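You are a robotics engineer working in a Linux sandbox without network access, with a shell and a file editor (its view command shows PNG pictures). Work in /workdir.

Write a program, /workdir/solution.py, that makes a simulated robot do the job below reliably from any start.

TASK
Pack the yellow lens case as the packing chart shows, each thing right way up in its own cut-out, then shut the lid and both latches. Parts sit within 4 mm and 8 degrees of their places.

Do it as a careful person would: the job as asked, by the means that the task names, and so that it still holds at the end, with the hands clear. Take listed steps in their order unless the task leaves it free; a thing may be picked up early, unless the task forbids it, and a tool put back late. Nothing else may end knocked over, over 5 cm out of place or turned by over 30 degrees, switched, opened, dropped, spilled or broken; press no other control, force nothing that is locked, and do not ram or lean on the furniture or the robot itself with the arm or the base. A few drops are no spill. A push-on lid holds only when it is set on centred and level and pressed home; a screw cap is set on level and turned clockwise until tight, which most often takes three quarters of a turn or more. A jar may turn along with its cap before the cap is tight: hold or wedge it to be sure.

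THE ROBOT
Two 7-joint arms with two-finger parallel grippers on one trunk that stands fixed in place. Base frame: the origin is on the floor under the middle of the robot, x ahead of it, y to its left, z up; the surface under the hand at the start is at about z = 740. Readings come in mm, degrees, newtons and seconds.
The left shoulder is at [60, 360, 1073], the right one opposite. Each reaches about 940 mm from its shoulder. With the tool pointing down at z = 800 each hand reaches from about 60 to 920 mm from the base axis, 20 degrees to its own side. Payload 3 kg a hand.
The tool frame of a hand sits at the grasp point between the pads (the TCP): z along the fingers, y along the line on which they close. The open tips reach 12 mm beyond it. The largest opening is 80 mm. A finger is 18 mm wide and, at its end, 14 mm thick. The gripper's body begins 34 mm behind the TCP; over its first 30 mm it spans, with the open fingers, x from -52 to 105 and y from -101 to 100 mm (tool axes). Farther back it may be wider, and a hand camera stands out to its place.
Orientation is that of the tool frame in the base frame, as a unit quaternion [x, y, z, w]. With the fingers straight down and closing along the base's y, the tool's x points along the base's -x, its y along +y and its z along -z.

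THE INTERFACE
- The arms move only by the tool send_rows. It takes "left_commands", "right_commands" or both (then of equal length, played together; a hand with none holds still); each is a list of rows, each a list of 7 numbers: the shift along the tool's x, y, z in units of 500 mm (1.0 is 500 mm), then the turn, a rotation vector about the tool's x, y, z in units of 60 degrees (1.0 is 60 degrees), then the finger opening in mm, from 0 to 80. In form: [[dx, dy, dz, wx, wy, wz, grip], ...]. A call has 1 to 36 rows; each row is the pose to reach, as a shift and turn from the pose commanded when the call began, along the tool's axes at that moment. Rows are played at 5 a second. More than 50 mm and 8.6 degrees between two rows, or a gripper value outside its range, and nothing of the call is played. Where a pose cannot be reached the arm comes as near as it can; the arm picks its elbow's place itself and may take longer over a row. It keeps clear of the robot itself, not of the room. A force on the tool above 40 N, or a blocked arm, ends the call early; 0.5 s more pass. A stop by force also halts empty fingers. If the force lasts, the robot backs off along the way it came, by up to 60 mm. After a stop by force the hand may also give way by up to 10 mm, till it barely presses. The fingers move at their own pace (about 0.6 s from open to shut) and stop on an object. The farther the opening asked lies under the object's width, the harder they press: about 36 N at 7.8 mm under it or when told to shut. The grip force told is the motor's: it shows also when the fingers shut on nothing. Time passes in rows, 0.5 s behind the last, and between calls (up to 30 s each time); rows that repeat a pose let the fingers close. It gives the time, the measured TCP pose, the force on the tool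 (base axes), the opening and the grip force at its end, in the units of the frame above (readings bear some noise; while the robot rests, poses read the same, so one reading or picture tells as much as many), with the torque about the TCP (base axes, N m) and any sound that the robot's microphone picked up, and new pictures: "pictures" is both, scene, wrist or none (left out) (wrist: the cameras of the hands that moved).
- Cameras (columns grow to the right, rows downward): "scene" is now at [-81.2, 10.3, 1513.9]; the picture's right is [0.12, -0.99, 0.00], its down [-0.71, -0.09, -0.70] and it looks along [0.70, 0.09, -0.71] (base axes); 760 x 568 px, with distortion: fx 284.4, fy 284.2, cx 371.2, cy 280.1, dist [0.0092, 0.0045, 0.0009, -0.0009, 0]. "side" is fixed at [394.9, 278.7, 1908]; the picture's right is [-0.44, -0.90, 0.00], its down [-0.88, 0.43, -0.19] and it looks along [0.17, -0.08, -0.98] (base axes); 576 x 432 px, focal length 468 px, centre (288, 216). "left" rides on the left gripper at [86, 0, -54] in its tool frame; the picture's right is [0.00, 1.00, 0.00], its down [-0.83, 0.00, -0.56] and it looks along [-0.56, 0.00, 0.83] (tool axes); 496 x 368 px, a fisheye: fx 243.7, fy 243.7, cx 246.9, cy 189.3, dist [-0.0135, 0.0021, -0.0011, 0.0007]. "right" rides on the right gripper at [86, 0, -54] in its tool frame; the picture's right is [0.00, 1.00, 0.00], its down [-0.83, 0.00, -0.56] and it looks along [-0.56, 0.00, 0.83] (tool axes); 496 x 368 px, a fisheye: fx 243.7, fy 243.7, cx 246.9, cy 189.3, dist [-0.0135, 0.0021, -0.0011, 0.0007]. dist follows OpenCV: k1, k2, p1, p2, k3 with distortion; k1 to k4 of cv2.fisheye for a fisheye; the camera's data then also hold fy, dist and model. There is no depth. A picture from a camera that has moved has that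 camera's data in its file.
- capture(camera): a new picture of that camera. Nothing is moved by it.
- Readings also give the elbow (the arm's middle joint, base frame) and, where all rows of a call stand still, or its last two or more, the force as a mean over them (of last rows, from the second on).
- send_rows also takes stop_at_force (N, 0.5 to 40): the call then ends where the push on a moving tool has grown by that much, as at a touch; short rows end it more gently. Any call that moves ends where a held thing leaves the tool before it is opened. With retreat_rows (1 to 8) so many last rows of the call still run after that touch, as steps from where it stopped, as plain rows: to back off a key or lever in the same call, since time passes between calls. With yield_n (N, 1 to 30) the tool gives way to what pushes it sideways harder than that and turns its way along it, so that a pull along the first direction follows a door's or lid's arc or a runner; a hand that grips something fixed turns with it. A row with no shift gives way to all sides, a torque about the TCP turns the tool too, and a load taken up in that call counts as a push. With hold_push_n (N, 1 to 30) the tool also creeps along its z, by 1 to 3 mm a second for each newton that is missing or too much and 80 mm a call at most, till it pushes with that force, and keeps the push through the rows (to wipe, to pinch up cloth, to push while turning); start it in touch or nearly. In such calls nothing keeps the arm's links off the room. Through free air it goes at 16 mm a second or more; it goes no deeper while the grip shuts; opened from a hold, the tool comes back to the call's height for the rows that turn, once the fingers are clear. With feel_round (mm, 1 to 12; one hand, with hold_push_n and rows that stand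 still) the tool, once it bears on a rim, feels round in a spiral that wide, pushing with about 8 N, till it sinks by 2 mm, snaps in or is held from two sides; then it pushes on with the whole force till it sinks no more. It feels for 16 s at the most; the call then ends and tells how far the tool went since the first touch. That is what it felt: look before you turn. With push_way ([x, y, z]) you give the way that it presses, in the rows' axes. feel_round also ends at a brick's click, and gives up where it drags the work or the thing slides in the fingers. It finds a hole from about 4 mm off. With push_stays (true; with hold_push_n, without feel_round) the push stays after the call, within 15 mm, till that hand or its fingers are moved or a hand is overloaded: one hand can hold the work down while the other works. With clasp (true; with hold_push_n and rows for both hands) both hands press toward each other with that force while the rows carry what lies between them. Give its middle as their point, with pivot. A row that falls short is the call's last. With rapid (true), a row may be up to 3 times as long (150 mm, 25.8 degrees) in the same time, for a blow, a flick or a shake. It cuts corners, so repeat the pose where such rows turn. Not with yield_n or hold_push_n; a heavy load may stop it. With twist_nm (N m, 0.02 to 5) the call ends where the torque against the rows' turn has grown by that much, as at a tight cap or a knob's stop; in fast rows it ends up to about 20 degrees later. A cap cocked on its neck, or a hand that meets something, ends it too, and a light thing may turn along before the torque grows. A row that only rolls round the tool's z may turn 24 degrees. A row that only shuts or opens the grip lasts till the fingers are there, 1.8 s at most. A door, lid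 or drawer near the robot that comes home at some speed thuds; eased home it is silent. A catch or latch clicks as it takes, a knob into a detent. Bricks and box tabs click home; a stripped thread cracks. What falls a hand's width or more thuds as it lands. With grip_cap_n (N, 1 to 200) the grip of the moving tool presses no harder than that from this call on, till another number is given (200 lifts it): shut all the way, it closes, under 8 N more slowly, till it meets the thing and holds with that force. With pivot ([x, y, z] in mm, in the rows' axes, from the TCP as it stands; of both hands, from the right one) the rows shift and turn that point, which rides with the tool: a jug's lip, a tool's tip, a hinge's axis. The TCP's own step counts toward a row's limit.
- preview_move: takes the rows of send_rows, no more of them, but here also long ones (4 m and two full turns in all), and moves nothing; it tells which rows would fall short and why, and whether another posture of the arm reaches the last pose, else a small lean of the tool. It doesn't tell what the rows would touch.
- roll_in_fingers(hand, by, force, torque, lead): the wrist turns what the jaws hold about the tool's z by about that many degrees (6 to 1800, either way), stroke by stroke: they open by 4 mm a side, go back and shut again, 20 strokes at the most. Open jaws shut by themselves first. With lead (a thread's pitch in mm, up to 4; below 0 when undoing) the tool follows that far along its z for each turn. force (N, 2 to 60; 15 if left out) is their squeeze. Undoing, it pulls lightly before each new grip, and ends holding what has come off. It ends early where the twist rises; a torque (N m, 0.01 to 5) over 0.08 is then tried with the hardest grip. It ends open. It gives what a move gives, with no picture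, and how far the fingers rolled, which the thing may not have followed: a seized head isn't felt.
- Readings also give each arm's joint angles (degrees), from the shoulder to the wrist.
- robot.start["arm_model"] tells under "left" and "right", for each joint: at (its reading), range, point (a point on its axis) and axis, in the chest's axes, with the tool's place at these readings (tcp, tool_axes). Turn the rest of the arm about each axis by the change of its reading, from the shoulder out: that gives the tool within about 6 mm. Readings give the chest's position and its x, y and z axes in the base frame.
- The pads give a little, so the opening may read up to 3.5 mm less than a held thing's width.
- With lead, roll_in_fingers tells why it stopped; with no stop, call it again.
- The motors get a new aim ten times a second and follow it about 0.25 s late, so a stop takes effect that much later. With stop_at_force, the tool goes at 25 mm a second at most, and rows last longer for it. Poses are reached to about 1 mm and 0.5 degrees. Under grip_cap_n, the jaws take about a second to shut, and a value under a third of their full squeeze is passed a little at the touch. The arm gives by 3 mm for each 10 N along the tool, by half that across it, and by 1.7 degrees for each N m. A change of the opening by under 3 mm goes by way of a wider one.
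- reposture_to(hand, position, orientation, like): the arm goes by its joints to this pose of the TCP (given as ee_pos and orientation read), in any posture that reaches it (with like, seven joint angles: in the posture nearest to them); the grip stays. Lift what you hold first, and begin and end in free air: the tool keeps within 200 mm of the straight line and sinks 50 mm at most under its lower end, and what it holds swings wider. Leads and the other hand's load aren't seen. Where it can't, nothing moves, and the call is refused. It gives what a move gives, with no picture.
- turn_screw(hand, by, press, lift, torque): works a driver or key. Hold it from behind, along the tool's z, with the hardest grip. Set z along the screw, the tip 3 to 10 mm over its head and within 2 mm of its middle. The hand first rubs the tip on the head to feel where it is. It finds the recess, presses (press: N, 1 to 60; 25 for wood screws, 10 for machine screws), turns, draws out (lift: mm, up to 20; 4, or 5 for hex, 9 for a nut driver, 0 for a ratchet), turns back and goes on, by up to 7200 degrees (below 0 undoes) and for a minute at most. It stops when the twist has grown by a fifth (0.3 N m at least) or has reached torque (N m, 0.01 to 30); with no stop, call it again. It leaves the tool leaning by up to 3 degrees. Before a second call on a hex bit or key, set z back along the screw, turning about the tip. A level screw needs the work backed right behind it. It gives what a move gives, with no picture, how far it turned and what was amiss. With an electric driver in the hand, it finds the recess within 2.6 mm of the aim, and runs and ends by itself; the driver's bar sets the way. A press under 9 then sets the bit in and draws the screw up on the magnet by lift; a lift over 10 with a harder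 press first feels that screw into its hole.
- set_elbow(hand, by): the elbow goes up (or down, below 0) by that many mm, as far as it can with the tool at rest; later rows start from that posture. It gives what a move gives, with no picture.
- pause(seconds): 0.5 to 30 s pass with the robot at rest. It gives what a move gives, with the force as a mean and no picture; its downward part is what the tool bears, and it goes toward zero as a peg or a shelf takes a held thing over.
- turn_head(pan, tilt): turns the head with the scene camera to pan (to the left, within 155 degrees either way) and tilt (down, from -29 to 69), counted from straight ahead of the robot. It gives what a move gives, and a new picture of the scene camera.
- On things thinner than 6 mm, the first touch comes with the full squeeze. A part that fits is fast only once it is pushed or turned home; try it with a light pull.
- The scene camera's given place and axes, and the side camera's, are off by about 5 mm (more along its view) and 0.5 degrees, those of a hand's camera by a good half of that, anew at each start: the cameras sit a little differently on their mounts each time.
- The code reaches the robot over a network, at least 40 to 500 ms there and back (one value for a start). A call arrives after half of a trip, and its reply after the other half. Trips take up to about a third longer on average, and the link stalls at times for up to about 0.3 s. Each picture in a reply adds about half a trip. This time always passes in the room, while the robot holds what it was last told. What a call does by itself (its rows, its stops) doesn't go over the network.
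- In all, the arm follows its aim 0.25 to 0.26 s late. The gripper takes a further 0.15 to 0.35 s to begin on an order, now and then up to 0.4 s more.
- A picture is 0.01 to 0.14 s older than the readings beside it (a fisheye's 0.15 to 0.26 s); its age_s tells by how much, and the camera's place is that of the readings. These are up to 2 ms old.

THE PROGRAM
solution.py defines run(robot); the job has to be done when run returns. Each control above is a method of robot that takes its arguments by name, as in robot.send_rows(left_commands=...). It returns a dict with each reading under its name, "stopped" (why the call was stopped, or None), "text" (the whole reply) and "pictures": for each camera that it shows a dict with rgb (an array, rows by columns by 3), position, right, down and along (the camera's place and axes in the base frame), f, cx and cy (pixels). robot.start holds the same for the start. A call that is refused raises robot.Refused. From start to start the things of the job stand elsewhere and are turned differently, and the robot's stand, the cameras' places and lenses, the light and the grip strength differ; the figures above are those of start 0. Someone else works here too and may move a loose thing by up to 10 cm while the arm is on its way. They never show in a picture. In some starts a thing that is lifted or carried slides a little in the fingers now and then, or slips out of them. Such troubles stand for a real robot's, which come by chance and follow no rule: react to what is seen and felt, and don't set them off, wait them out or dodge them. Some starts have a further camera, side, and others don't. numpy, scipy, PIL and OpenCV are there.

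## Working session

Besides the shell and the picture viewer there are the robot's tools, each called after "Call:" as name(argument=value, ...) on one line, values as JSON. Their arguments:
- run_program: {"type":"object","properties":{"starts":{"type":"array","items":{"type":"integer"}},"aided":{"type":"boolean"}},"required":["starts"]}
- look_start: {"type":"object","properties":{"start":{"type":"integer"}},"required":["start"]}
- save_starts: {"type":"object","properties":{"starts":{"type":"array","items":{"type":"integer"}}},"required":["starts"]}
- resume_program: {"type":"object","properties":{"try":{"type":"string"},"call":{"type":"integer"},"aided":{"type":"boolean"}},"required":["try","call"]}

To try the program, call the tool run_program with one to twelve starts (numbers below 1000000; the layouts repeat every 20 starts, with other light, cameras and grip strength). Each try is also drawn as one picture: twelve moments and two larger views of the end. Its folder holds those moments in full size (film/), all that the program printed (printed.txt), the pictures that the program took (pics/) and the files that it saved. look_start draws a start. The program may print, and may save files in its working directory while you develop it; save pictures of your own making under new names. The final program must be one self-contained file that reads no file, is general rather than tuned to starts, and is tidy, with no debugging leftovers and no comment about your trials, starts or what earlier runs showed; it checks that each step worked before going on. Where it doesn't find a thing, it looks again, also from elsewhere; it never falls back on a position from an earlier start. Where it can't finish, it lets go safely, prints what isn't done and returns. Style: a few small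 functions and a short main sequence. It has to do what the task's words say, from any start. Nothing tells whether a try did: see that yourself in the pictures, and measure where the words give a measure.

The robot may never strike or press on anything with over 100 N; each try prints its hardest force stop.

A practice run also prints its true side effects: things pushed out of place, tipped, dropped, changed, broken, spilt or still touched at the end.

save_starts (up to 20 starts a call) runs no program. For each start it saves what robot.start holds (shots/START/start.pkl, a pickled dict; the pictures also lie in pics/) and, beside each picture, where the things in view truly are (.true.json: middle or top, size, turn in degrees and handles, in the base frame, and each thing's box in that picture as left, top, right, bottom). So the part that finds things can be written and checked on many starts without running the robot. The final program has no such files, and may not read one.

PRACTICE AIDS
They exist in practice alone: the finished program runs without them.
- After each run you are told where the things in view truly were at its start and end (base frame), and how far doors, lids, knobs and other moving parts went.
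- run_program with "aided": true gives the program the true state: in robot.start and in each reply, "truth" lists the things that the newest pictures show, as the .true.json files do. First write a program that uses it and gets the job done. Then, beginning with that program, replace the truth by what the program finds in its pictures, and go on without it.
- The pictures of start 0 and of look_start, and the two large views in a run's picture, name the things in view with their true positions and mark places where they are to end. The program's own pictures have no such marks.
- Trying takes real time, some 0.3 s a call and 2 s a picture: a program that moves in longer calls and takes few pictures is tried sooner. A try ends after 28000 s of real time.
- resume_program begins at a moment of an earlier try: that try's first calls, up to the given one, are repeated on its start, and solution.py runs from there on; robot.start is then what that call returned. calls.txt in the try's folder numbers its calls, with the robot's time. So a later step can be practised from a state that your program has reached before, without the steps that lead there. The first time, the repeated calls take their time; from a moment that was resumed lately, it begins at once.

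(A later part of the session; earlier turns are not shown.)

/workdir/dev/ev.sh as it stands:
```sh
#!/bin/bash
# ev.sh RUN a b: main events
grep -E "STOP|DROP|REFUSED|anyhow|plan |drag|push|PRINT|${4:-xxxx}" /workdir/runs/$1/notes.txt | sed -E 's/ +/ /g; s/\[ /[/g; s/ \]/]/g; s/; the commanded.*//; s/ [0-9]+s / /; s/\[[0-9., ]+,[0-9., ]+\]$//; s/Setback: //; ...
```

Call:
run_program(starts=[71,72,73,74,75,76,77,78,79,80,81,82], aided=true)

```text
start 71: the program ran to its end; ended at 1536 s after 818 calls; force stops 0; side effects: none; picture: runs/018_start71/film.png
truly, at the start (base frame, mm): wide lens middle [539.0, -356.0, 770.0], turned -82.0 degrees; portrait lens middle [655.0, 237.0, 778.0], turned -26.0 degrees; fisheye lens middle [578.0, 237.0, 765.0], turned -162.0 degrees; air blower middle [643.0, -350.0, 783.0], turned 178.0 degrees; flash unit middle [434.0, -426.0, 777.0], turned 7.0 degrees; orange battery middle [528.0, -264.0, 767.0], turned 95.0 degrees; orange battery middle [773.0, 414.0, 767.0], turned 97.0 degrees; filter wallet middle [594.0, 398.0, 769.0], turned -53.0 degrees; card holder middle [436.0, -275.0, 763.0], turned 40.0 degrees; lens brush middle [474.0, 195.0, 751.0], turned -135.0 degrees; lens case lid middle [713.0, -52.0, 898.0], turned to 100.0 degrees (shut 0.0, open 100.0); right lens case latch middle [431.0, -137.0, 776.0], turned to 70.0 degrees (shut 0.0, open 70.0); left lens case latch middle [431.0, 33.0, 776.0], turned to 70.0 degrees (shut 0.0, open 70.0); yellow lens case middle [557.0, -52.0, 772.0], turned -90.0 degrees; packing chart middle [933.0, 221.0, 873.0], turned -91.0 degrees
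truly, at the end (base frame, mm): wide lens middle [607.0, 41.0, 800.0], turned -84.0 degrees; fisheye lens middle [607.0, -101.0, 801.0], turned -133.0 degrees; air blower middle [607.0, -158.0, 793.0], turned 157.0 degrees; flash unit middle [520.0, 40.0, 795.0], turned 90.0 degrees; orange battery middle [541.0, -19.0, 799.0], turned 90.0 degrees; orange battery middle [541.0, -61.0, 799.0], turned 90.0 degrees; filter wallet middle [547.0, -133.0, 797.0], turned -90.0 degrees; card holder middle [498.0, -139.0, 801.0], turned -90.0 degrees; lens brush middle [491.0, -47.0, 801.0], turned 89.0 degrees; left lens case latch middle [455.0, 33.0, 800.0], turned to 0.0 degrees (shut 0.0, open 70.0); right lens case latch middle [454.0, -137.0, 800.0], turned to 0.0 degrees (shut 0.0, open 70.0)
truly, parts that move: lens case lid turns from 0 (shut) to 100 (open) degrees: 100 at the start, -0 to 100 on the way, -0 at the end; right lens case latch turns from 0 (shut) to 70 (open) degrees: 70 at the start, 0 to 70 on the way, 0 at the end; left lens case latch turns from 0 (shut) to 70 (open) degrees: 70 at the start, 0 to 70 on the way, 0 at the end
The case is packed, and its lid and both latches are shut.

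start 72: the program ran to its end; ended at 1023 s after 549 calls; force stops 0; side effects: filter wallet is still touched; picture: runs/018_start72/film.png
truly, at the start (base frame, mm): wide lens middle [552.0, -169.0, 770.0], turned 163.0 degrees; portrait lens middle [583.0, 376.0, 778.0], turned -148.0 degrees; fisheye lens middle [364.0, 298.0, 765.0], turned 91.0 degrees; air blower middle [491.0, -301.0, 783.0], turned 164.0 degrees; flash unit middle [300.0, 76.0, 777.0], turned 55.0 degrees; orange battery middle [305.0, -26.0, 767.0], turned -17.0 degrees; orange battery middle [603.0, 506.0, 767.0], turned -69.0 degrees; filter wallet middle [332.0, 358.0, 769.0], turned -155.0 degrees; card holder middle [467.0, -99.0, 763.0], turned 0.0 degrees; lens brush middle [410.0, 465.0, 751.0], turned -149.0 degrees; lens case lid middle [613.0, 98.0, 898.0], turned to 100.0 degrees (shut 0.0, open 100.0); packing chart middle [755.0, 390.0, 873.0], turned -89.0 degrees; yellow lens case middle [457.0, 98.0, 772.0], turned -90.0 degrees; left lens case latch middle [331.0, 183.0, 776.0], turned to 70.0 degrees (shut 0.0, open 70.0); right lens case latch middle [331.0, 13.0, 776.0], turned to 70.0 degrees (shut 0.0, open 70.0)
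truly, at the end (base frame, mm): wide lens middle [549.0, -158.0, 770.0], turned 163.0 degrees; portrait lens middle [485.0, 378.0, 778.0], turned -83.0 degrees; fisheye lens middle [358.0, 362.0, 762.0], turned -154.0 degrees; air blower middle [554.0, -208.0, 761.0], turned 81.0 degrees; flash unit middle [300.0, 76.0, 777.0], turned 55.0 degrees; orange battery middle [305.0, -26.0, 767.0], turned -17.0 degrees; orange battery middle [603.0, 506.0, 767.0], turned -69.0 degrees; filter wallet middle [329.0, -154.0, 933.0], turned -101.0 degrees; card holder middle [467.0, -99.0, 763.0], turned 0.0 degrees; lens brush middle [410.0, 465.0, 751.0], turned -149.0 degrees; right lens case latch middle [331.0, 13.0, 776.0], turned to 70.0 degrees (shut 0.0, open 70.0); yellow lens case middle [457.0, 98.0, 772.0], turned -90.0 degrees; lens case lid middle [613.0, 98.0, 898.0], turned to 100.0 degrees (shut 0.0, open 100.0); left lens case latch middle [331.0, 183.0, 776.0], turned to 70.0 degrees (shut 0.0, open 70.0)
truly, parts that move: lens case lid turns from 0 (shut) to 100 (open) degrees: 100 at the start, 100 to 100 on the way, 100 at the end; left lens case latch turns from 0 (shut) to 70 (open) degrees: 70 at the start, 70 to 70 on the way, 70 at the end; right lens case latch turns from 0 (shut) to 70 (open) degrees: 70 at the start, 70 to 70 on the way, 70 at the end
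Not done: packing the air blower; packing the fisheye lens; packing the portrait lens; packing the wide lens; packing the lens brush; packing the card holder; packing the filter wallet; packing the battery; packing the battery; packing the flash unit; shutting the lid and the latches.

start 73: the program ran to its end; ended at 2643 s after 1096 calls; force stops 0; side effects: none; picture: runs/018_start73/film.png
truly, at the start (base frame, mm): wide lens middle [775.0, -65.0, 770.0], turned -152.0 degrees; portrait lens middle [660.0, 426.0, 778.0], turned -4.0 degrees; fisheye lens middle [493.0, 262.0, 765.0], turned -38.0 degrees; air blower middle [490.0, -312.0, 783.0], turned -84.0 degrees; flash unit middle [598.0, -254.0, 777.0], turned -9.0 degrees; orange battery middle [578.0, -359.0, 767.0], turned -97.0 degrees; orange battery middle [534.0, 334.0, 767.0], turned -44.0 degrees; filter wallet middle [608.0, 351.0, 769.0], turned -30.0 degrees; card holder middle [741.0, -185.0, 763.0], turned 143.0 degrees; lens brush middle [426.0, 269.0, 751.0], turned 105.0 degrees; left lens case latch middle [481.0, 133.0, 776.0], turned to 70.0 degrees (shut 0.0, open 70.0); lens case lid middle [763.0, 48.0, 898.0], turned to 100.0 degrees (shut 0.0, open 100.0); right lens case latch middle [481.0, -37.0, 776.0], turned to 70.0 degrees (shut 0.0, open 70.0); yellow lens case middle [607.0, 48.0, 772.0], turned -90.0 degrees; packing chart middle [836.0, 321.0, 873.0], turned -91.0 degrees
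truly, at the end (base frame, mm): wide lens middle [657.0, 142.0, 800.0], turned 102.0 degrees; portrait lens middle [657.0, 67.0, 794.0], turned 4.0 degrees; fisheye lens middle [656.0, 1.0, 801.0], turned -21.0 degrees; air blower middle [656.0, -56.0, 793.0], turned -92.0 degrees; flash unit middle [570.0, 140.0, 795.0], turned 90.0 degrees; orange battery middle [590.0, 40.0, 799.0], turned -90.0 degrees; orange battery middle [590.0, 82.0, 799.0], turned -89.0 degrees; filter wallet middle [597.0, -31.0, 797.0], turned 90.0 degrees; card holder middle [549.0, -37.0, 801.0], turned -90.0 degrees; right lens case latch middle [504.0, -37.0, 800.0], turned to 0.0 degrees (shut 0.0, open 70.0); left lens case latch middle [504.0, 133.0, 800.0], turned to 0.0 degrees (shut 0.0, open 70.0)
truly, parts that move: left lens case latch turns from 0 (shut) to 70 (open) degrees: 70 at the start, -0 to 70 on the way, 0 at the end; lens case lid turns from 0 (shut) to 100 (open) degrees: 100 at the start, -0 to 100 on the way, -0 at the end; right lens case latch turns from 0 (shut) to 70 (open) degrees: 70 at the start, -0 to 70 on the way, 0 at the end
The case is packed, and its lid and both latches are shut.

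start 74: the program ran to its end; ended at 1312 s after 767 calls; force stops 0; side effects: portrait lens was dropped, not set down; fisheye lens was dropped, not set down; wide lens was dropped, not set down; picture: runs/018_start74/film.png
truly, at the start (base frame, mm): wide lens middle [614.0, -135.0, 770.0], turned -143.0 degrees; portrait lens middle [495.0, 363.0, 778.0], turned 2.0 degrees; fisheye lens middle [346.0, 315.0, 765.0], turned 94.0 degrees; air blower middle [429.0, -268.0, 783.0], turned -28.0 degrees; flash unit middle [519.0, -271.0, 777.0], turned 66.0 degrees; orange battery middle [455.0, -178.0, 767.0], turned 63.0 degrees; orange battery middle [556.0, 414.0, 767.0], turned 171.0 degrees; filter wallet middle [381.0, 457.0, 769.0], turned 171.0 degrees; card holder middle [379.0, -180.0, 763.0], turned 58.0 degrees; lens brush middle [301.0, 480.0, 751.0], turned 72.0 degrees; lens case lid middle [613.0, 48.0, 898.0], turned to 100.0 degrees (shut 0.0, open 100.0); packing chart middle [730.0, 390.0, 873.0], turned -85.0 degrees; left lens case latch middle [331.0, 133.0, 776.0], turned to 70.0 degrees (shut 0.0, open 70.0); right lens case latch middle [331.0, -37.0, 776.0], turned to 70.0 degrees (shut 0.0, open 70.0); yellow lens case middle [457.0, 48.0, 772.0], turned -90.0 degrees
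truly, at the end (base frame, mm): wide lens middle [499.0, -211.0, 768.0], turned 128.0 degrees; portrait lens middle [508.0, 67.0, 794.0], turned 6.0 degrees; fisheye lens middle [322.0, -352.0, 765.0], turned 2.0 degrees; air blower middle [508.0, -56.0, 793.0], turned 56.0 degrees; flash unit middle [422.0, 141.0, 795.0], turned 90.0 degrees; orange battery middle [439.0, -171.0, 767.0], turned 61.0 degrees; orange battery middle [442.0, 40.0, 799.0], turned -90.0 degrees; filter wallet middle [448.0, -31.0, 797.0], turned 90.0 degrees; card holder middle [401.0, -38.0, 801.0], turned 90.0 degrees; lens brush middle [393.0, 54.0, 801.0], turned -90.0 degrees; packing chart middle [730.0, 390.0, 873.0], turned -85.0 degrees
truly, parts that move: lens case lid turns from 0 (shut) to 100 (open) degrees: 100 at the start, 100 to 100 on the way, 100 at the end; left lens case latch turns from 0 (shut) to 70 (open) degrees: 70 at the start, 70 to 70 on the way, 70 at the end; right lens case latch turns from 0 (shut) to 70 (open) degrees: 70 at the start, 70 to 70 on the way, 70 at the end
Not done: packing the fisheye lens; packing the wide lens; packing the battery; shutting the lid and the latches.

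start 75: the program ran to its end; ended at 2695 s after 1854 calls; force stops 0; side effects: none; picture: runs/018_start75/film.png
truly, at the start (base frame, mm): wide lens middle [792.0, -199.0, 770.0], turned 85.0 degrees; portrait lens middle [667.0, 443.0, 778.0], turned -46.0 degrees; fisheye lens middle [501.0, 212.0, 765.0], turned 6.0 degrees; air blower middle [792.0, -375.0, 783.0], turned -94.0 degrees; flash unit middle [539.0, -304.0, 777.0], turned -98.0 degrees; orange battery middle [689.0, -232.0, 767.0], turned -27.0 degrees; orange battery middle [579.0, 140.0, 767.0], turned 52.0 degrees; filter wallet middle [775.0, 384.0, 769.0], turned 63.0 degrees; card holder middle [493.0, -236.0, 763.0], turned -7.0 degrees; lens brush middle [582.0, 289.0, 751.0], turned -27.0 degrees; lens case lid middle [763.0, -52.0, 898.0], turned to 100.0 degrees (shut 0.0, open 100.0); right lens case latch middle [481.0, -137.0, 776.0], turned to 70.0 degrees (shut 0.0, open 70.0); left lens case latch middle [481.0, 33.0, 776.0], turned to 70.0 degrees (shut 0.0, open 70.0); yellow lens case middle [607.0, -52.0, 772.0], turned -90.0 degrees; packing chart middle [945.0, 289.0, 873.0], turned -94.0 degrees
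truly, at the end (base frame, mm): wide lens middle [660.0, 42.0, 800.0], turned -74.0 degrees; portrait lens middle [658.0, -34.0, 794.0], turned -8.0 degrees; fisheye lens middle [659.0, -101.0, 801.0], turned 25.0 degrees; air blower middle [660.0, -156.0, 793.0], turned -154.0 degrees; flash unit middle [573.0, 41.0, 795.0], turned -90.0 degrees; orange battery middle [592.0, -18.0, 799.0], turned 90.0 degrees; orange battery middle [594.0, -59.0, 799.0], turned 90.0 degrees; filter wallet middle [599.0, -131.0, 797.0], turned -90.0 degrees; card holder middle [551.0, -137.0, 801.0], turned 90.0 degrees; lens brush middle [545.0, -46.0, 804.0], turned -90.0 degrees; right lens case latch middle [481.0, -137.0, 776.0], turned to 70.0 degrees (shut 0.0, open 70.0); left lens case latch middle [481.0, 33.0, 776.0], turned to 70.0 degrees (shut 0.0, open 70.0)
truly, parts that move: lens case lid turns from 0 (shut) to 100 (open) degrees: 100 at the start, 100 to 100 on the way, 100 at the end; right lens case latch turns from 0 (shut) to 70 (open) degrees: 70 at the start, 70 to 70 on the way, 70 at the end; left lens case latch turns from 0 (shut) to 70 (open) degrees: 70 at the start, 70 to 70 on the way, 70 at the end
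Not done: packing the lens brush; shutting the lid and the latches.

start 76: the program ran to its end; ended at 1169 s after 643 calls; force stops 0; side effects: none; picture: runs/018_start76/film.png
truly, at the start (base frame, mm): wide lens middle [616.0, -156.0, 770.0], turned -31.0 degrees; portrait lens middle [558.0, 492.0, 778.0], turned -2.0 degrees; fisheye lens middle [612.0, 406.0, 765.0], turned -176.0 degrees; air blower middle [517.0, -271.0, 783.0], turned -92.0 degrees; flash unit middle [357.0, -131.0, 777.0], turned 35.0 degrees; orange battery middle [499.0, -349.0, 767.0], turned -142.0 degrees; orange battery middle [534.0, 296.0, 767.0], turned 20.0 degrees; filter wallet middle [599.0, 327.0, 769.0], turned 112.0 degrees; card holder middle [399.0, -209.0, 763.0], turned -139.0 degrees; lens brush middle [384.0, 318.0, 751.0], turned -103.0 degrees; lens case lid middle [663.0, 48.0, 898.0], turned to 100.0 degrees (shut 0.0, open 100.0); yellow lens case middle [507.0, 48.0, 772.0], turned -90.0 degrees; right lens case latch middle [381.0, -37.0, 776.0], turned to 70.0 degrees (shut 0.0, open 70.0); left lens case latch middle [381.0, 133.0, 776.0], turned to 70.0 degrees (shut 0.0, open 70.0); packing chart middle [846.0, 342.0, 873.0], turned -91.0 degrees
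truly, at the end (base frame, mm): wide lens middle [557.0, 142.0, 800.0], turned -70.0 degrees; portrait lens middle [557.0, 66.0, 794.0], turned 8.0 degrees; fisheye lens middle [556.0, -1.0, 801.0], turned -56.0 degrees; air blower middle [557.0, -57.0, 793.0], turned -83.0 degrees; flash unit middle [470.0, 140.0, 795.0], turned 90.0 degrees; orange battery middle [492.0, 39.0, 799.0], turned -90.0 degrees; orange battery middle [490.0, 81.0, 799.0], turned 90.0 degrees; filter wallet middle [497.0, -31.0, 797.0], turned 90.0 degrees; card holder middle [449.0, -39.0, 801.0], turned -90.0 degrees; left lens case latch middle [405.0, 133.0, 800.0], turned to 0.0 degrees (shut 0.0, open 70.0); right lens case latch middle [404.0, -37.0, 800.0], turned to 0.0 degrees (shut 0.0, open 70.0)
truly, parts that move: lens case lid turns from 0 (shut) to 100 (open) degrees: 100 at the start, -0 to 100 on the way, -0 at the end; right lens case latch turns from 0 (shut) to 70 (open) degrees: 70 at the start, 0 to 70 on the way, 0 at the end; left lens case latch turns from 0 (shut) to 70 (open) degrees: 70 at the start, 0 to 70 on the way, 0 at the end
The case is packed, and its lid and both latches are shut.

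start 77: the program ran to its end; ended at 1250 s after 663 calls; force stops 0; side effects: none; picture: runs/018_start77/film.png
truly, at the start (base frame, mm): wide lens middle [445.0, -134.0, 770.0], turned 120.0 degrees; portrait lens middle [452.0, 384.0, 778.0], turned -61.0 degrees; fisheye lens middle [425.0, 287.0, 765.0], turned -100.0 degrees; air blower middle [406.0, -267.0, 783.0], turned -85.0 degrees; flash unit middle [347.0, -154.0, 777.0], turned 73.0 degrees; orange battery middle [524.0, -367.0, 767.0], turned 124.0 degrees; orange battery middle [629.0, 300.0, 767.0], turned -27.0 degrees; filter wallet middle [621.0, 218.0, 769.0], turned 88.0 degrees; card holder middle [292.0, -9.0, 763.0], turned -67.0 degrees; lens brush middle [361.0, 527.0, 751.0], turned -164.0 degrees; lens case lid middle [613.0, 98.0, 898.0], turned to 100.0 degrees (shut 0.0, open 100.0); yellow lens case middle [457.0, 98.0, 772.0], turned -90.0 degrees; right lens case latch middle [331.0, 13.0, 776.0], turned to 70.0 degrees (shut 0.0, open 70.0); left lens case latch middle [331.0, 183.0, 776.0], turned to 70.0 degrees (shut 0.0, open 70.0); packing chart middle [813.0, 384.0, 873.0], turned -94.0 degrees
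truly, at the end (base frame, mm): portrait lens middle [508.0, 114.0, 794.0], turned -45.0 degrees; fisheye lens middle [508.0, 47.0, 801.0], turned -46.0 degrees; air blower middle [508.0, -9.0, 793.0], turned 36.0 degrees; flash unit middle [420.0, 187.0, 795.0], turned 91.0 degrees; orange battery middle [441.0, 129.0, 799.0], turned 91.0 degrees; orange battery middle [441.0, 88.0, 799.0], turned 91.0 degrees; card holder middle [402.0, 9.0, 801.0], turned -89.0 degrees; right lens case latch middle [356.0, 10.0, 800.0], turned to 0.1 degrees (shut 0.0, open 70.0); left lens case latch middle [354.0, 180.0, 800.0], turned to 0.0 degrees (shut 0.0, open 70.0)
truly, parts that move: lens case lid turns from 0 (shut) to 100 (open) degrees: 100 at the start, -0 to 100 on the way, -0 at the end; right lens case latch turns from 0 (shut) to 70 (open) degrees: 70 at the start, 0.1 to 70 on the way, 0.1 at the end; left lens case latch turns from 0 (shut) to 70 (open) degrees: 70 at the start, -0 to 70 on the way, 0 at the end
The case is packed, and its lid and both latches are shut.

start 78: the program ran to its end; ended at 1732 s after 788 calls; force stops 0; side effects: none; picture: runs/018_start78/film.png
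truly, at the start (base frame, mm): wide lens middle [758.0, -102.0, 770.0], turned 104.0 degrees; portrait lens middle [637.0, 490.0, 778.0], turned 109.0 degrees; fisheye lens middle [489.0, 364.0, 765.0], turned -145.0 degrees; air blower middle [621.0, -330.0, 783.0], turned -54.0 degrees; flash unit middle [678.0, -44.0, 777.0], turned -174.0 degrees; orange battery middle [417.0, -256.0, 767.0], turned 46.0 degrees; orange battery middle [507.0, 552.0, 767.0], turned 49.0 degrees; filter wallet middle [750.0, 314.0, 769.0], turned 141.0 degrees; card holder middle [461.0, -134.0, 763.0], turned 19.0 degrees; lens brush middle [496.0, 502.0, 751.0], turned 7.0 degrees; lens case lid middle [713.0, 148.0, 898.0], turned to 100.0 degrees (shut 0.0, open 100.0); left lens case latch middle [431.0, 233.0, 776.0], turned to 70.0 degrees (shut 0.0, open 70.0); yellow lens case middle [557.0, 148.0, 772.0], turned -90.0 degrees; right lens case latch middle [431.0, 63.0, 776.0], turned to 70.0 degrees (shut 0.0, open 70.0); packing chart middle [921.0, 454.0, 873.0], turned -94.0 degrees
truly, at the end (base frame, mm): wide lens middle [608.0, 242.0, 800.0], turned 102.0 degrees; air blower middle [607.0, 44.0, 793.0], turned 96.0 degrees; flash unit middle [521.0, 240.0, 795.0], turned -90.0 degrees; orange battery middle [541.0, 182.0, 799.0], turned 90.0 degrees; orange battery middle [543.0, 140.0, 799.0], turned 90.0 degrees; filter wallet middle [548.0, 68.0, 797.0], turned 90.0 degrees; card holder middle [501.0, 62.0, 801.0], turned 90.0 degrees; lens brush middle [491.0, 154.0, 801.0], turned -90.0 degrees; left lens case latch middle [456.0, 234.0, 800.0], turned to 0.0 degrees (shut 0.0, open 70.0); right lens case latch middle [455.0, 64.0, 800.0], turned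 to 0.0 degrees (shut 0.0, open 70.0)
truly, parts that move: lens case lid turns from 0 (shut) to 100 (open) degrees: 100 at the start, -0 to 100 on the way, -0 at the end; left lens case latch turns from 0 (shut) to 70 (open) degrees: 70 at the start, 0 to 70 on the way, 0 at the end; right lens case latch turns from 0 (shut) to 70 (open) degrees: 70 at the start, 0 to 70 on the way, 0 at the end
The case is packed, and its lid and both latches are shut.

start 79: the program ran to its end; ended at 1410 s after 648 calls; force stops 0; side effects: none; picture: runs/018_start79/film.png
truly, at the start (base frame, mm): wide lens middle [630.0, -196.0, 770.0], turned -140.0 degrees; portrait lens middle [720.0, 540.0, 778.0], turned 18.0 degrees; fisheye lens middle [619.0, 270.0, 765.0], turned 23.0 degrees; air blower middle [686.0, -427.0, 783.0], turned -17.0 degrees; flash unit middle [462.0, 49.0, 777.0], turned 106.0 degrees; orange battery middle [552.0, -193.0, 767.0], turned -9.0 degrees; orange battery middle [435.0, 263.0, 767.0], turned -91.0 degrees; filter wallet middle [541.0, 487.0, 769.0], turned -65.0 degrees; card holder middle [774.0, -96.0, 763.0], turned 52.0 degrees; lens brush middle [772.0, 149.0, 751.0], turned -30.0 degrees; left lens case latch middle [481.0, 133.0, 776.0], turned to 70.0 degrees (shut 0.0, open 70.0); right lens case latch middle [481.0, -37.0, 776.0], turned to 70.0 degrees (shut 0.0, open 70.0); yellow lens case middle [607.0, 48.0, 772.0], turned -90.0 degrees; lens case lid middle [763.0, 48.0, 898.0], turned to 100.0 degrees (shut 0.0, open 100.0)
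truly, at the end (base frame, mm): wide lens middle [657.0, 142.0, 800.0], turned 32.0 degrees; portrait lens middle [658.0, 66.0, 794.0], turned 18.0 degrees; fisheye lens middle [658.0, 0.0, 801.0], turned 39.0 degrees; air blower middle [657.0, -57.0, 793.0], turned 8.0 degrees; flash unit middle [571.0, 139.0, 795.0], turned 91.0 degrees; orange battery middle [592.0, 40.0, 799.0], turned -90.0 degrees; orange battery middle [592.0, 81.0, 799.0], turned -90.0 degrees; filter wallet middle [597.0, -32.0, 797.0], turned -90.0 degrees; card holder middle [550.0, -38.0, 801.0], turned 90.0 degrees; lens brush middle [541.0, 54.0, 801.0], turned -90.0 degrees; right lens case latch middle [505.0, -38.0, 800.0], turned to 0.1 degrees (shut 0.0, open 70.0); left lens case latch middle [505.0, 132.0, 800.0], turned to 0.0 degrees (shut 0.0, open 70.0)
truly, parts that move: left lens case latch turns from 0 (shut) to 70 (open) degrees: 70 at the start, 0 to 70 on the way, 0 at the end; right lens case latch turns from 0 (shut) to 70 (open) degrees: 70 at the start, 0.1 to 70 on the way, 0.1 at the end; lens case lid turns from 0 (shut) to 100 (open) degrees: 100 at the start, -0 to 100 on the way, -0 at the end
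The case is packed, and its lid and both latches are shut.

start 80: the program ran to its end; ended at 1239 s after 657 calls; force stops 0; side effects: none; picture: runs/018_start80/film.png
truly, at the start (base frame, mm): wide lens middle [764.0, -128.0, 770.0], turned 77.0 degrees; portrait lens middle [822.0, 296.0, 778.0], turned -19.0 degrees; fisheye lens middle [716.0, 316.0, 765.0], turned 21.0 degrees; air blower middle [718.0, -215.0, 783.0], turned 171.0 degrees; flash unit middle [530.0, -131.0, 777.0], turned -6.0 degrees; orange battery middle [618.0, -97.0, 767.0], turned 17.0 degrees; orange battery middle [539.0, 421.0, 767.0], turned -142.0 degrees; filter wallet middle [838.0, 462.0, 769.0], turned -143.0 degrees; card holder middle [728.0, -325.0, 763.0], turned -157.0 degrees; lens brush middle [726.0, 520.0, 751.0], turned -56.0 degrees; right lens case latch middle [531.0, 13.0, 776.0], turned to 70.0 degrees (shut 0.0, open 70.0); left lens case latch middle [531.0, 183.0, 776.0], turned to 70.0 degrees (shut 0.0, open 70.0); yellow lens case middle [657.0, 98.0, 772.0], turned -90.0 degrees; lens case lid middle [813.0, 98.0, 898.0], turned to 100.0 degrees (shut 0.0, open 100.0)
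truly, at the end (base frame, mm): wide lens middle [707.0, 191.0, 800.0], turned -42.0 degrees; portrait lens middle [708.0, 115.0, 794.0], turned 8.0 degrees; fisheye lens middle [707.0, 50.0, 801.0], turned -78.0 degrees; air blower middle [706.0, -8.0, 793.0], turned 171.0 degrees; flash unit middle [620.0, 189.0, 795.0], turned 90.0 degrees; orange battery middle [640.0, 89.0, 799.0], turned -90.0 degrees; orange battery middle [641.0, 131.0, 799.0], turned 90.0 degrees; filter wallet middle [648.0, 17.0, 797.0], turned 90.0 degrees; card holder middle [600.0, 11.0, 801.0], turned -90.0 degrees; lens brush middle [592.0, 103.0, 801.0], turned 90.0 degrees; left lens case latch middle [555.0, 183.0, 800.0], turned to 0.0 degrees (shut 0.0, open 70.0)
truly, parts that move: right lens case latch turns from 0 (shut) to 70 (open) degrees: 70 at the start, 0 to 70 on the way, 0 at the end; left lens case latch turns from 0 (shut) to 70 (open) degrees: 70 at the start, 0 to 70 on the way, 0 at the end; lens case lid turns from 0 (shut) to 100 (open) degrees: 100 at the start, -0 to 100 on the way, -0 at the end
The case is packed, and its lid and both latches are shut.

start 81: the program ran to its end; ended at 2604 s after 1357 calls; force stops 0; side effects: none; picture: runs/018_start81/film.png
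truly, at the start (base frame, mm): wide lens middle [592.0, -267.0, 770.0], turned -110.0 degrees; portrait lens middle [718.0, 237.0, 778.0], turned 50.0 degrees; fisheye lens middle [501.0, 174.0, 765.0], turned 68.0 degrees; air blower middle [552.0, -370.0, 783.0], turned -106.0 degrees; flash unit middle [724.0, -276.0, 777.0], turned 63.0 degrees; orange battery middle [426.0, -220.0, 767.0], turned -12.0 degrees; orange battery middle [577.0, 197.0, 767.0], turned -2.0 degrees; filter wallet middle [433.0, 238.0, 769.0], turned -173.0 degrees; card holder middle [470.0, -347.0, 763.0], turned 76.0 degrees; lens brush middle [398.0, 88.0, 751.0], turned -38.0 degrees; lens case lid middle [713.0, -52.0, 898.0], turned to 100.0 degrees (shut 0.0, open 100.0); left lens case latch middle [431.0, 33.0, 776.0], turned to 70.0 degrees (shut 0.0, open 70.0); yellow lens case middle [557.0, -52.0, 772.0], turned -90.0 degrees; right lens case latch middle [431.0, -137.0, 776.0], turned to 70.0 degrees (shut 0.0, open 70.0)
truly, at the end (base frame, mm): wide lens middle [609.0, 42.0, 800.0], turned 106.0 degrees; portrait lens middle [609.0, -34.0, 794.0], turned 77.0 degrees; fisheye lens middle [609.0, -101.0, 801.0], turned -77.0 degrees; air blower middle [609.0, -156.0, 793.0], turned -94.0 degrees; flash unit middle [523.0, 40.0, 795.0], turned -90.0 degrees; orange battery middle [543.0, -59.0, 799.0], turned -90.0 degrees; orange battery middle [543.0, -18.0, 799.0], turned 90.0 degrees; filter wallet middle [550.0, -131.0, 797.0], turned 90.0 degrees; card holder middle [501.0, -137.0, 801.0], turned 90.0 degrees; lens brush middle [422.0, 47.0, 748.0], turned 57.0 degrees; right lens case latch middle [431.0, -137.0, 776.0], turned to 70.0 degrees (shut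 0.0, open 70.0); left lens case latch middle [431.0, 33.0, 776.0], turned to 70.0 degrees (shut 0.0, open 70.0)
truly, parts that move: lens case lid turns from 0 (shut) to 100 (open) degrees: 100 at the start, 100 to 100 on the way, 100 at the end; left lens case latch turns from 0 (shut) to 70 (open) degrees: 70 at the start, 70 to 70 on the way, 70 at the end; right lens case latch turns from 0 (shut) to 70 (open) degrees: 70 at the start, 70 to 70 on the way, 70 at the end
Not done: packing the lens brush; shutting the lid and the latches.

start 82: the program ran to its end; ended at 1342 s after 608 calls; force stops 0; side effects: mini flash on the floor; picture: runs/018_start82/film.png
truly, at the start (base frame, mm): wide lens middle [748.0, -164.0, 770.0], turned 132.0 degrees; portrait lens middle [558.0, 338.0, 778.0], turned -106.0 degrees; fisheye lens middle [446.0, 218.0, 765.0], turned -3.0 degrees; air blower middle [430.0, -546.0, 783.0], turned 173.0 degrees; flash unit middle [358.0, -191.0, 777.0], turned -12.0 degrees; orange battery middle [519.0, -503.0, 767.0], turned -137.0 degrees; orange battery middle [354.0, 130.0, 767.0], turned -102.0 degrees; filter wallet middle [489.0, 417.0, 769.0], turned 5.0 degrees; card holder middle [453.0, -264.0, 763.0], turned -20.0 degrees; lens brush middle [455.0, 333.0, 751.0], turned 173.0 degrees; lens case lid middle [663.0, -52.0, 898.0], turned to 100.0 degrees (shut 0.0, open 100.0); packing chart middle [814.0, 220.0, 873.0], turned -93.0 degrees; right lens case latch middle [381.0, -137.0, 776.0], turned to 70.0 degrees (shut 0.0, open 70.0); yellow lens case middle [507.0, -52.0, 772.0], turned -90.0 degrees; left lens case latch middle [381.0, 33.0, 776.0], turned to 70.0 degrees (shut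 0.0, open 70.0)
truly, at the end (base frame, mm): wide lens middle [560.0, 41.0, 800.0], turned -50.0 degrees; portrait lens middle [559.0, -33.0, 794.0], turned -75.0 degrees; fisheye lens middle [559.0, -101.0, 801.0], turned 34.0 degrees; air blower middle [559.0, -158.0, 793.0], turned 115.0 degrees; flash unit middle [500.0, -211.0, 17.0], turned 74.0 degrees; orange battery middle [493.0, -61.0, 799.0], turned -90.0 degrees; orange battery middle [26.0, 215.0, 56.0], turned 79.0 degrees; filter wallet middle [499.0, -132.0, 797.0], turned -90.0 degrees; card holder middle [451.0, -138.0, 801.0], turned 90.0 degrees; lens brush middle [443.0, -46.0, 801.0], turned 90.0 degrees; right lens case latch middle [382.0, -137.0, 776.0], turned to 70.0 degrees (shut 0.0, open 70.0); left lens case latch middle [381.0, 33.0, 776.0], turned to 70.0 degrees (shut 0.0, open 70.0)
truly, parts that move: lens case lid turns from 0 (shut) to 100 (open) degrees: 100 at the start, 100 to 100 on the way, 100 at the end; right lens case latch turns from 0 (shut) to 70 (open) degrees: 70 at the start, 70 to 70 on the way, 70 at the end; left lens case latch turns from 0 (shut) to 70 (open) degrees: 70 at the start, 70 to 70 on the way, 70 at the end
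Not done: packing the battery; packing the flash unit; shutting the lid and the latches.
```

```bash
cd /workdir; echo == 72; dev/ev.sh 018_start72 0 600 | head -90
```

```text
== 72
#41 plan air blower c11 right w42 pick[y25 t0 o64 n2 c2] place[y29 t0 o48 n2 c9] 0 
#53 DROP air blower [17 -361.4 185.1]
#75 anyhow air blower 0.91 [109 -312.4 21.] [1. 0.2 -0.] 
#86 anyhow air blower 0.91 [109 -311. 21.] [1. 0.2 -0.] 
#86 plan air blower c41 right w42 pick[y-14 t45 o64 n2 c29] place[y-165 t-45 o48 n2 c4] 6 1.00
#96 PRINT the fingers did not close on the air blower.
#118 anyhow air blower 0.25 [87 -313. 43.] [-0. -0. -1.] [0.0, 0.0, 0.25, 0.0, -0.05]
#132 anyhow air blower 0.00 None None [0.0, 0.0, 0.0, 0.0, -0.05]
#150 anyhow air blower 0.00 None None [0.0, 0.0, 0.0, 0.0, -0.05]
#169 anyhow air blower 0.13 [68 -303.4 21.] [-1. 0. 0.] [0.0, 0.13, 0.0, 0.0, -0.05]
#169 PRINT not found: air blower.
#169 plan fisheye lens c12 left w45 pick[y155 t-10 o67 n2 c6] place[y14 t-9 o51 n2 c4] 0 
#184 DROP fisheye lens [-98 206.1 175.6]
#210 anyhow fisheye lens 0.44 [60 111.9 51.9] [-0.7 0. -0.7] [0.0, 0.0, 0.0, 0.44, -0.05]
#227 anyhow fisheye lens 0.43 [64 111.8 52.3] [-0.9 0. -0.5] [0.0, 0.0, 0.0, 0.43, -0.05]
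#242 anyhow fisheye lens 0.27 [52 86.1 56.2] [-0.3 0.2 -0.9] [0.0, 0.0, 0.0, 0.27, -0.05]
#260 anyhow fisheye lens 0.29 [-53 6.3 48.7] [-0.7 -0.1 -0.7] [0.0, 0.0, 0.0, 0.29, -0.05]
#279 anyhow fisheye lens 0.41 [60 89.6 49.3] [-0.6 0.1 -0.8] [0.0, 0.0, 0.0, 0.41, -0.05]
#300 anyhow fisheye lens 0.35 [62. 85 54.1] [-0.8 -0. -0.6] [0.0, 0.0, 0.0, 0.35, -0.05]
#300 PRINT not found: fisheye lens.
#300 plan portrait lens c3 left w50 pick[y-20 t0 o72 n2 c0] place[y0 t0 o56 n2 c2] 0 
#312 DROP portrait lens [87 307.2 183.2]
#334 anyhow portrait lens 0.72 [22 265.8 25.] [-0.8 -0.5 0.] 
#343 anyhow portrait lens 0.68 [22 265.9 25.] [-0.8 -0.5 0.] 
#343 plan portrait lens c29 left w50 pick[y32 t0 o72 n2 c16] place[y90 t89 o56 n2 c5] 6 1.00
#345 PRINT things have moved near the portrait lens.
#365 anyhow filter wallet 0.82 [-157 308.5 9.] [0.6 -0.8 0.] 
#385 anyhow filter wallet 0.84 [-157 308.5 9.] [0.8 0.6 -0.] 
#385 plan portrait lens c32 left w50 pick[y31 t0 o72 n2 c14] place[y90 t89 o56 n2 c5] 6 1.00
#412 plan filter wallet c60 left w58 pick[y100 t45 o80 n3 c37] place[y-135 t-45 o64 n2 c5] 8 1.00
#435 PRINT the filter wallet did not come down freely.
#455 REFUSED reposture_to {'hand': 'left', 'position': [339.6229504897597, -160.88809017554578, 969.7630300644914], 'ori
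#456 REFUSED reposture_to {'hand': 'left', 'position': [330.9355871531105, -191.0062008504018, 969.7630300644914], 'orie
#457 PRINT the left arm stopped: it fell short.
#474 REFUSED reposture_to {'hand': 'left', 'position': [339.62049487540116, -160.4741968352759, 969.7630300644914], 'ori
#475 REFUSED reposture_to {'hand': 'left', 'position': [330.9355871531105, -191.0062008504018, 969.7630300644914], 'orie
#476 PRINT the left arm stopped: it fell short.
#493 REFUSED reposture_to {'hand': 'left', 'position': [339.62049487540116, -160.4741968352759, 969.7630300644914], 'ori
#494 REFUSED reposture_to {'hand': 'left', 'position': [330.9355871531105, -191.0062008504018, 969.7630300644914], 'orie
#495 PRINT the left arm stopped: it fell short.
#512 REFUSED reposture_to {'hand': 'left', 'position': [340.40518678098783, -161.1983863693111, 969.7630300644914], 'ori
#513 REFUSED reposture_to {'hand': 'left', 'position': [331.813092079788, -191.81604721104335, 969.7630300644914], 'orie
#514 PRINT the left arm stopped: it fell short.
#531 REFUSED reposture_to {'hand': 'left', 'position': [340.40518678098783, -161.1983863693111, 969.7630300644914], 'ori
#532 REFUSED reposture_to {'hand': 'left', 'position': [331.813092079788, -191.81604721104335, 969.7630300644914], 'orie
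#533 PRINT the left arm stopped: it fell short.
#533 REFUSED reposture_to {'hand': 'left', 'position': [321.86056376224235, -181.93117745953367, 919.7663404130805], 'or
#534 PRINT the left arm stopped: it fell short.
#534 REFUSED reposture_to {'hand': 'left', 'position': [321.86056376224235, -181.93117745953367, 919.7663404130805], 'or
#535 PRINT the left arm stopped: it fell short.
#535 REFUSED reposture_to {'hand': 'left', 'position': [321.86056376224235, -181.93117745953367, 919.7663404130805], 'or
#536 PRINT the left arm stopped: it fell short.
#536 PRINT Not done: packing the air blower; packing the fisheye lens; packing the portrait lens; packing the wide lens;
```

```bash
cd /workdir; echo == 74; dev/ev.sh 018_start74 0 800 | head -120
```

```text
== 74
#40 plan air blower c13 right w42 pick[y28 t0 o64 n2 c3] place[y29 t0 o48 n2 c9] 0 
#53 DROP air blower [3 -192.5 185.3]
#75 anyhow air blower 0.87 [93 -237.1 21.] [0.9 -0.4 0.] 
#90 anyhow air blower 0.92 [94 -237.1 21.] [0.9 -0.4 0.] 
#90 plan air blower c43 right w42 pick[y176 t-14 o64 n2 c29] place[y-45 t75 o48 n2 c3] 6 1.00
#119 plan air blower c19 right w42 pick[y179 t-10 o64 n2 c4] place[y44 t-10 o48 n2 c12] 0 
#147 plan fisheye lens c13 left w45 pick[y-10 t29 o67 n2 c2] place[y-150 t30 o51 n2 c5] 0 
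#161 DROP fisheye lens [-115 274.6 161.6]
#185 anyhow fisheye lens 0.81 [-149 206.1 22.5] [-0.4 -0.9 -0.] 
#202 anyhow fisheye lens 0.89 [-149 205.8 22.5] [-0.4 -0.9 0.] 
#202 plan fisheye lens c45 right w45 pick[y64 t-14 o67 n2 c15] place[y150 t75 o51 n2 c7] 6 1.00
#217 REFUSED reposture_to {'hand': 'right', 'position': [308.26859143817114, 242.48052141163197, 885.1179697447986], 'or
#218 REFUSED reposture_to {'hand': 'right', 'position': [312.10066074996166, 246.05051109504583, 889.5933015632306], 'or
#219 REFUSED reposture_to {'hand': 'right', 'position': [315.45372139777834, 249.17425206803293, 893.5092169043585], 'or
#220 REFUSED reposture_to {'hand': 'right', 'position': [318.0882690496343, 251.62861997537996, 896.5860075295304], 'ori
#222 PRINT the fisheye lens did not come down freely.
#224 REFUSED reposture_to {'hand': 'right', 'position': [344.2364185903092, 183.06055055100913, 900.4517947603978], 'ori
#246 plan portrait lens c4 left w50 pick[y-12 t0 o72 n2 c2] place[y0 t0 o56 n2 c2] 0 
#261 DROP portrait lens [11 179.2 182.3]
#283 anyhow portrait lens 0.70 [71 265. 25.] [0.9 -0.4 -0.] 
#293 anyhow portrait lens 0.71 [71 265.1 25.] [0.9 -0.3 -0.] 
#293 plan portrait lens c17 left w50 pick[y159 t-15 o72 n2 c6] place[y0 t75 o56 n2 c4] 6 1.00
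#319 plan portrait lens c11 left w50 pick[y-15 t10 o72 n2 c1] place[y0 t9 o56 n2 c7] 0 
#339 plan wide lens c18 right w56 pick[y52 t-19 o78 n2 c9] place[y0 t-20 o62 n2 c6] 0 
#354 DROP wide lens [101 -201.7 218.3]
#378 anyhow wide lens 0.79 [38 -262.8 28.] [-0.8 -0.6 -0.] 
#388 anyhow wide lens 0.70 [38 -262.8 28.] [-0.8 -0.6 -0.] 
#388 plan wide lens c20 right w60 pick[y128 t0 o80 n2 c5] place[y90 t0 o66 n2 c1] 11 0.00
#394 PRINT the wide lens is not where it was.
#412 anyhow wide lens 0.70 [39 -262.9 28.] [-0.8 -0.6 0.] [0.22, 0.7, 0.3, 0.0, -0.05]
#422 anyhow wide lens 0.71 [39. -262 28.] [-0.8 -0.6 -0.] 
#422 plan wide lens c19 right w60 pick[y128 t0 o80 n2 c5] place[y45 t-14 o66 n2 c2] 10 0.00
#428 PRINT the wide lens is not where it was.
#446 anyhow wide lens 0.69 [38 -263. 28.] [-0.8 -0.6 -0.] [0.22, 0.69, 0.29, 0.0, -0.05]
#456 anyhow wide lens 0.71 [39. -262 28.] [-0.8 -0.6 -0.] 
#456 plan card holder c8 right w14 pick[y58 t9 o36 n2 c2] place[y89 t10 o20 n2 c4] 0 
#472 plan filter wallet c6 left w18 pick[y-9 t10 o40 n2 c1] place[y-90 t9 o24 n2 c3] 0 
#495 plan lens brush c21 left w16 pick[y72 t29 o38 n2 c5] place[y-90 t29 o22 n2 c10] 0 
#519 plan battery c8 right w20 pick[y-26 t0 o42 n2 c5] place[y0 t0 o26 n2 c3] 0 
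#526 PRINT things have moved near the battery.
#549 anyhow fisheye lens 0.67 [-141 -399.7 25.] [0. -0. 1.] [0.67, 0.2, 0.45, 0.33, -0.05]
#568 anyhow fisheye lens 0.77 [-141 -399.8 25.] [-0. -0. 1.] 
#568 plan battery c10 right w20 pick[y-29 t0 o42 n2 c5] place[y0 t0 o26 n2 c3] 0 
#574 PRINT things have moved near the battery.
#596 anyhow fisheye lens 0.65 [-141 -400. 25.] [-0. -0. 1.] [0.65, 0.21, 0.41, 0.29, -0.05]
#615 anyhow fisheye lens 0.78 [-141 -399.7 25.] [-0. -0. 1.] 
#615 plan battery c10 right w20 pick[y-29 t0 o42 n2 c5] place[y0 t0 o26 n2 c3] 0 
#621 PRINT things have moved near the battery.
#643 anyhow fisheye lens 0.66 [-141 -399.6 25.] [0. -0. 1.] [0.66, 0.21, 0.4, 0.33, -0.05]
#662 anyhow fisheye lens 0.77 [-141 -399.3 25.] [0. -0. 1.] 
#662 plan battery c6 left w20 pick[y-99 t0 o42 n2 c3] place[y0 t0 o26 n2 c3] 0 
#685 plan flash unit c6 right w34 pick[y65 t0 o56 n2 c4] place[y89 t0 o40 n2 c1] 0 
#709 plan battery c10 right w20 pick[y-27 t0 o42 n2 c5] place[y0 t0 o26 n2 c5] 0 
#712 PRINT things have moved near the battery.
#735 anyhow fisheye lens 0.64 [-141 -399.9 25.] [0. -0. 1.] [0.64, 0.22, 0.43, 0.37, -0.05]
#754 anyhow fisheye lens 0.76 [-141 -399.7 25.] [0. -0. 1.] 
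#754 plan battery c15 right w20 pick[y-29 t0 o42 n2 c5] place[y0 t0 o26 n2 c5] 0 
#760 PRINT things have moved near the battery.
#762 PRINT Not done: packing the fisheye lens; packing the wide lens; packing the battery; shutting the lid and the latc
```

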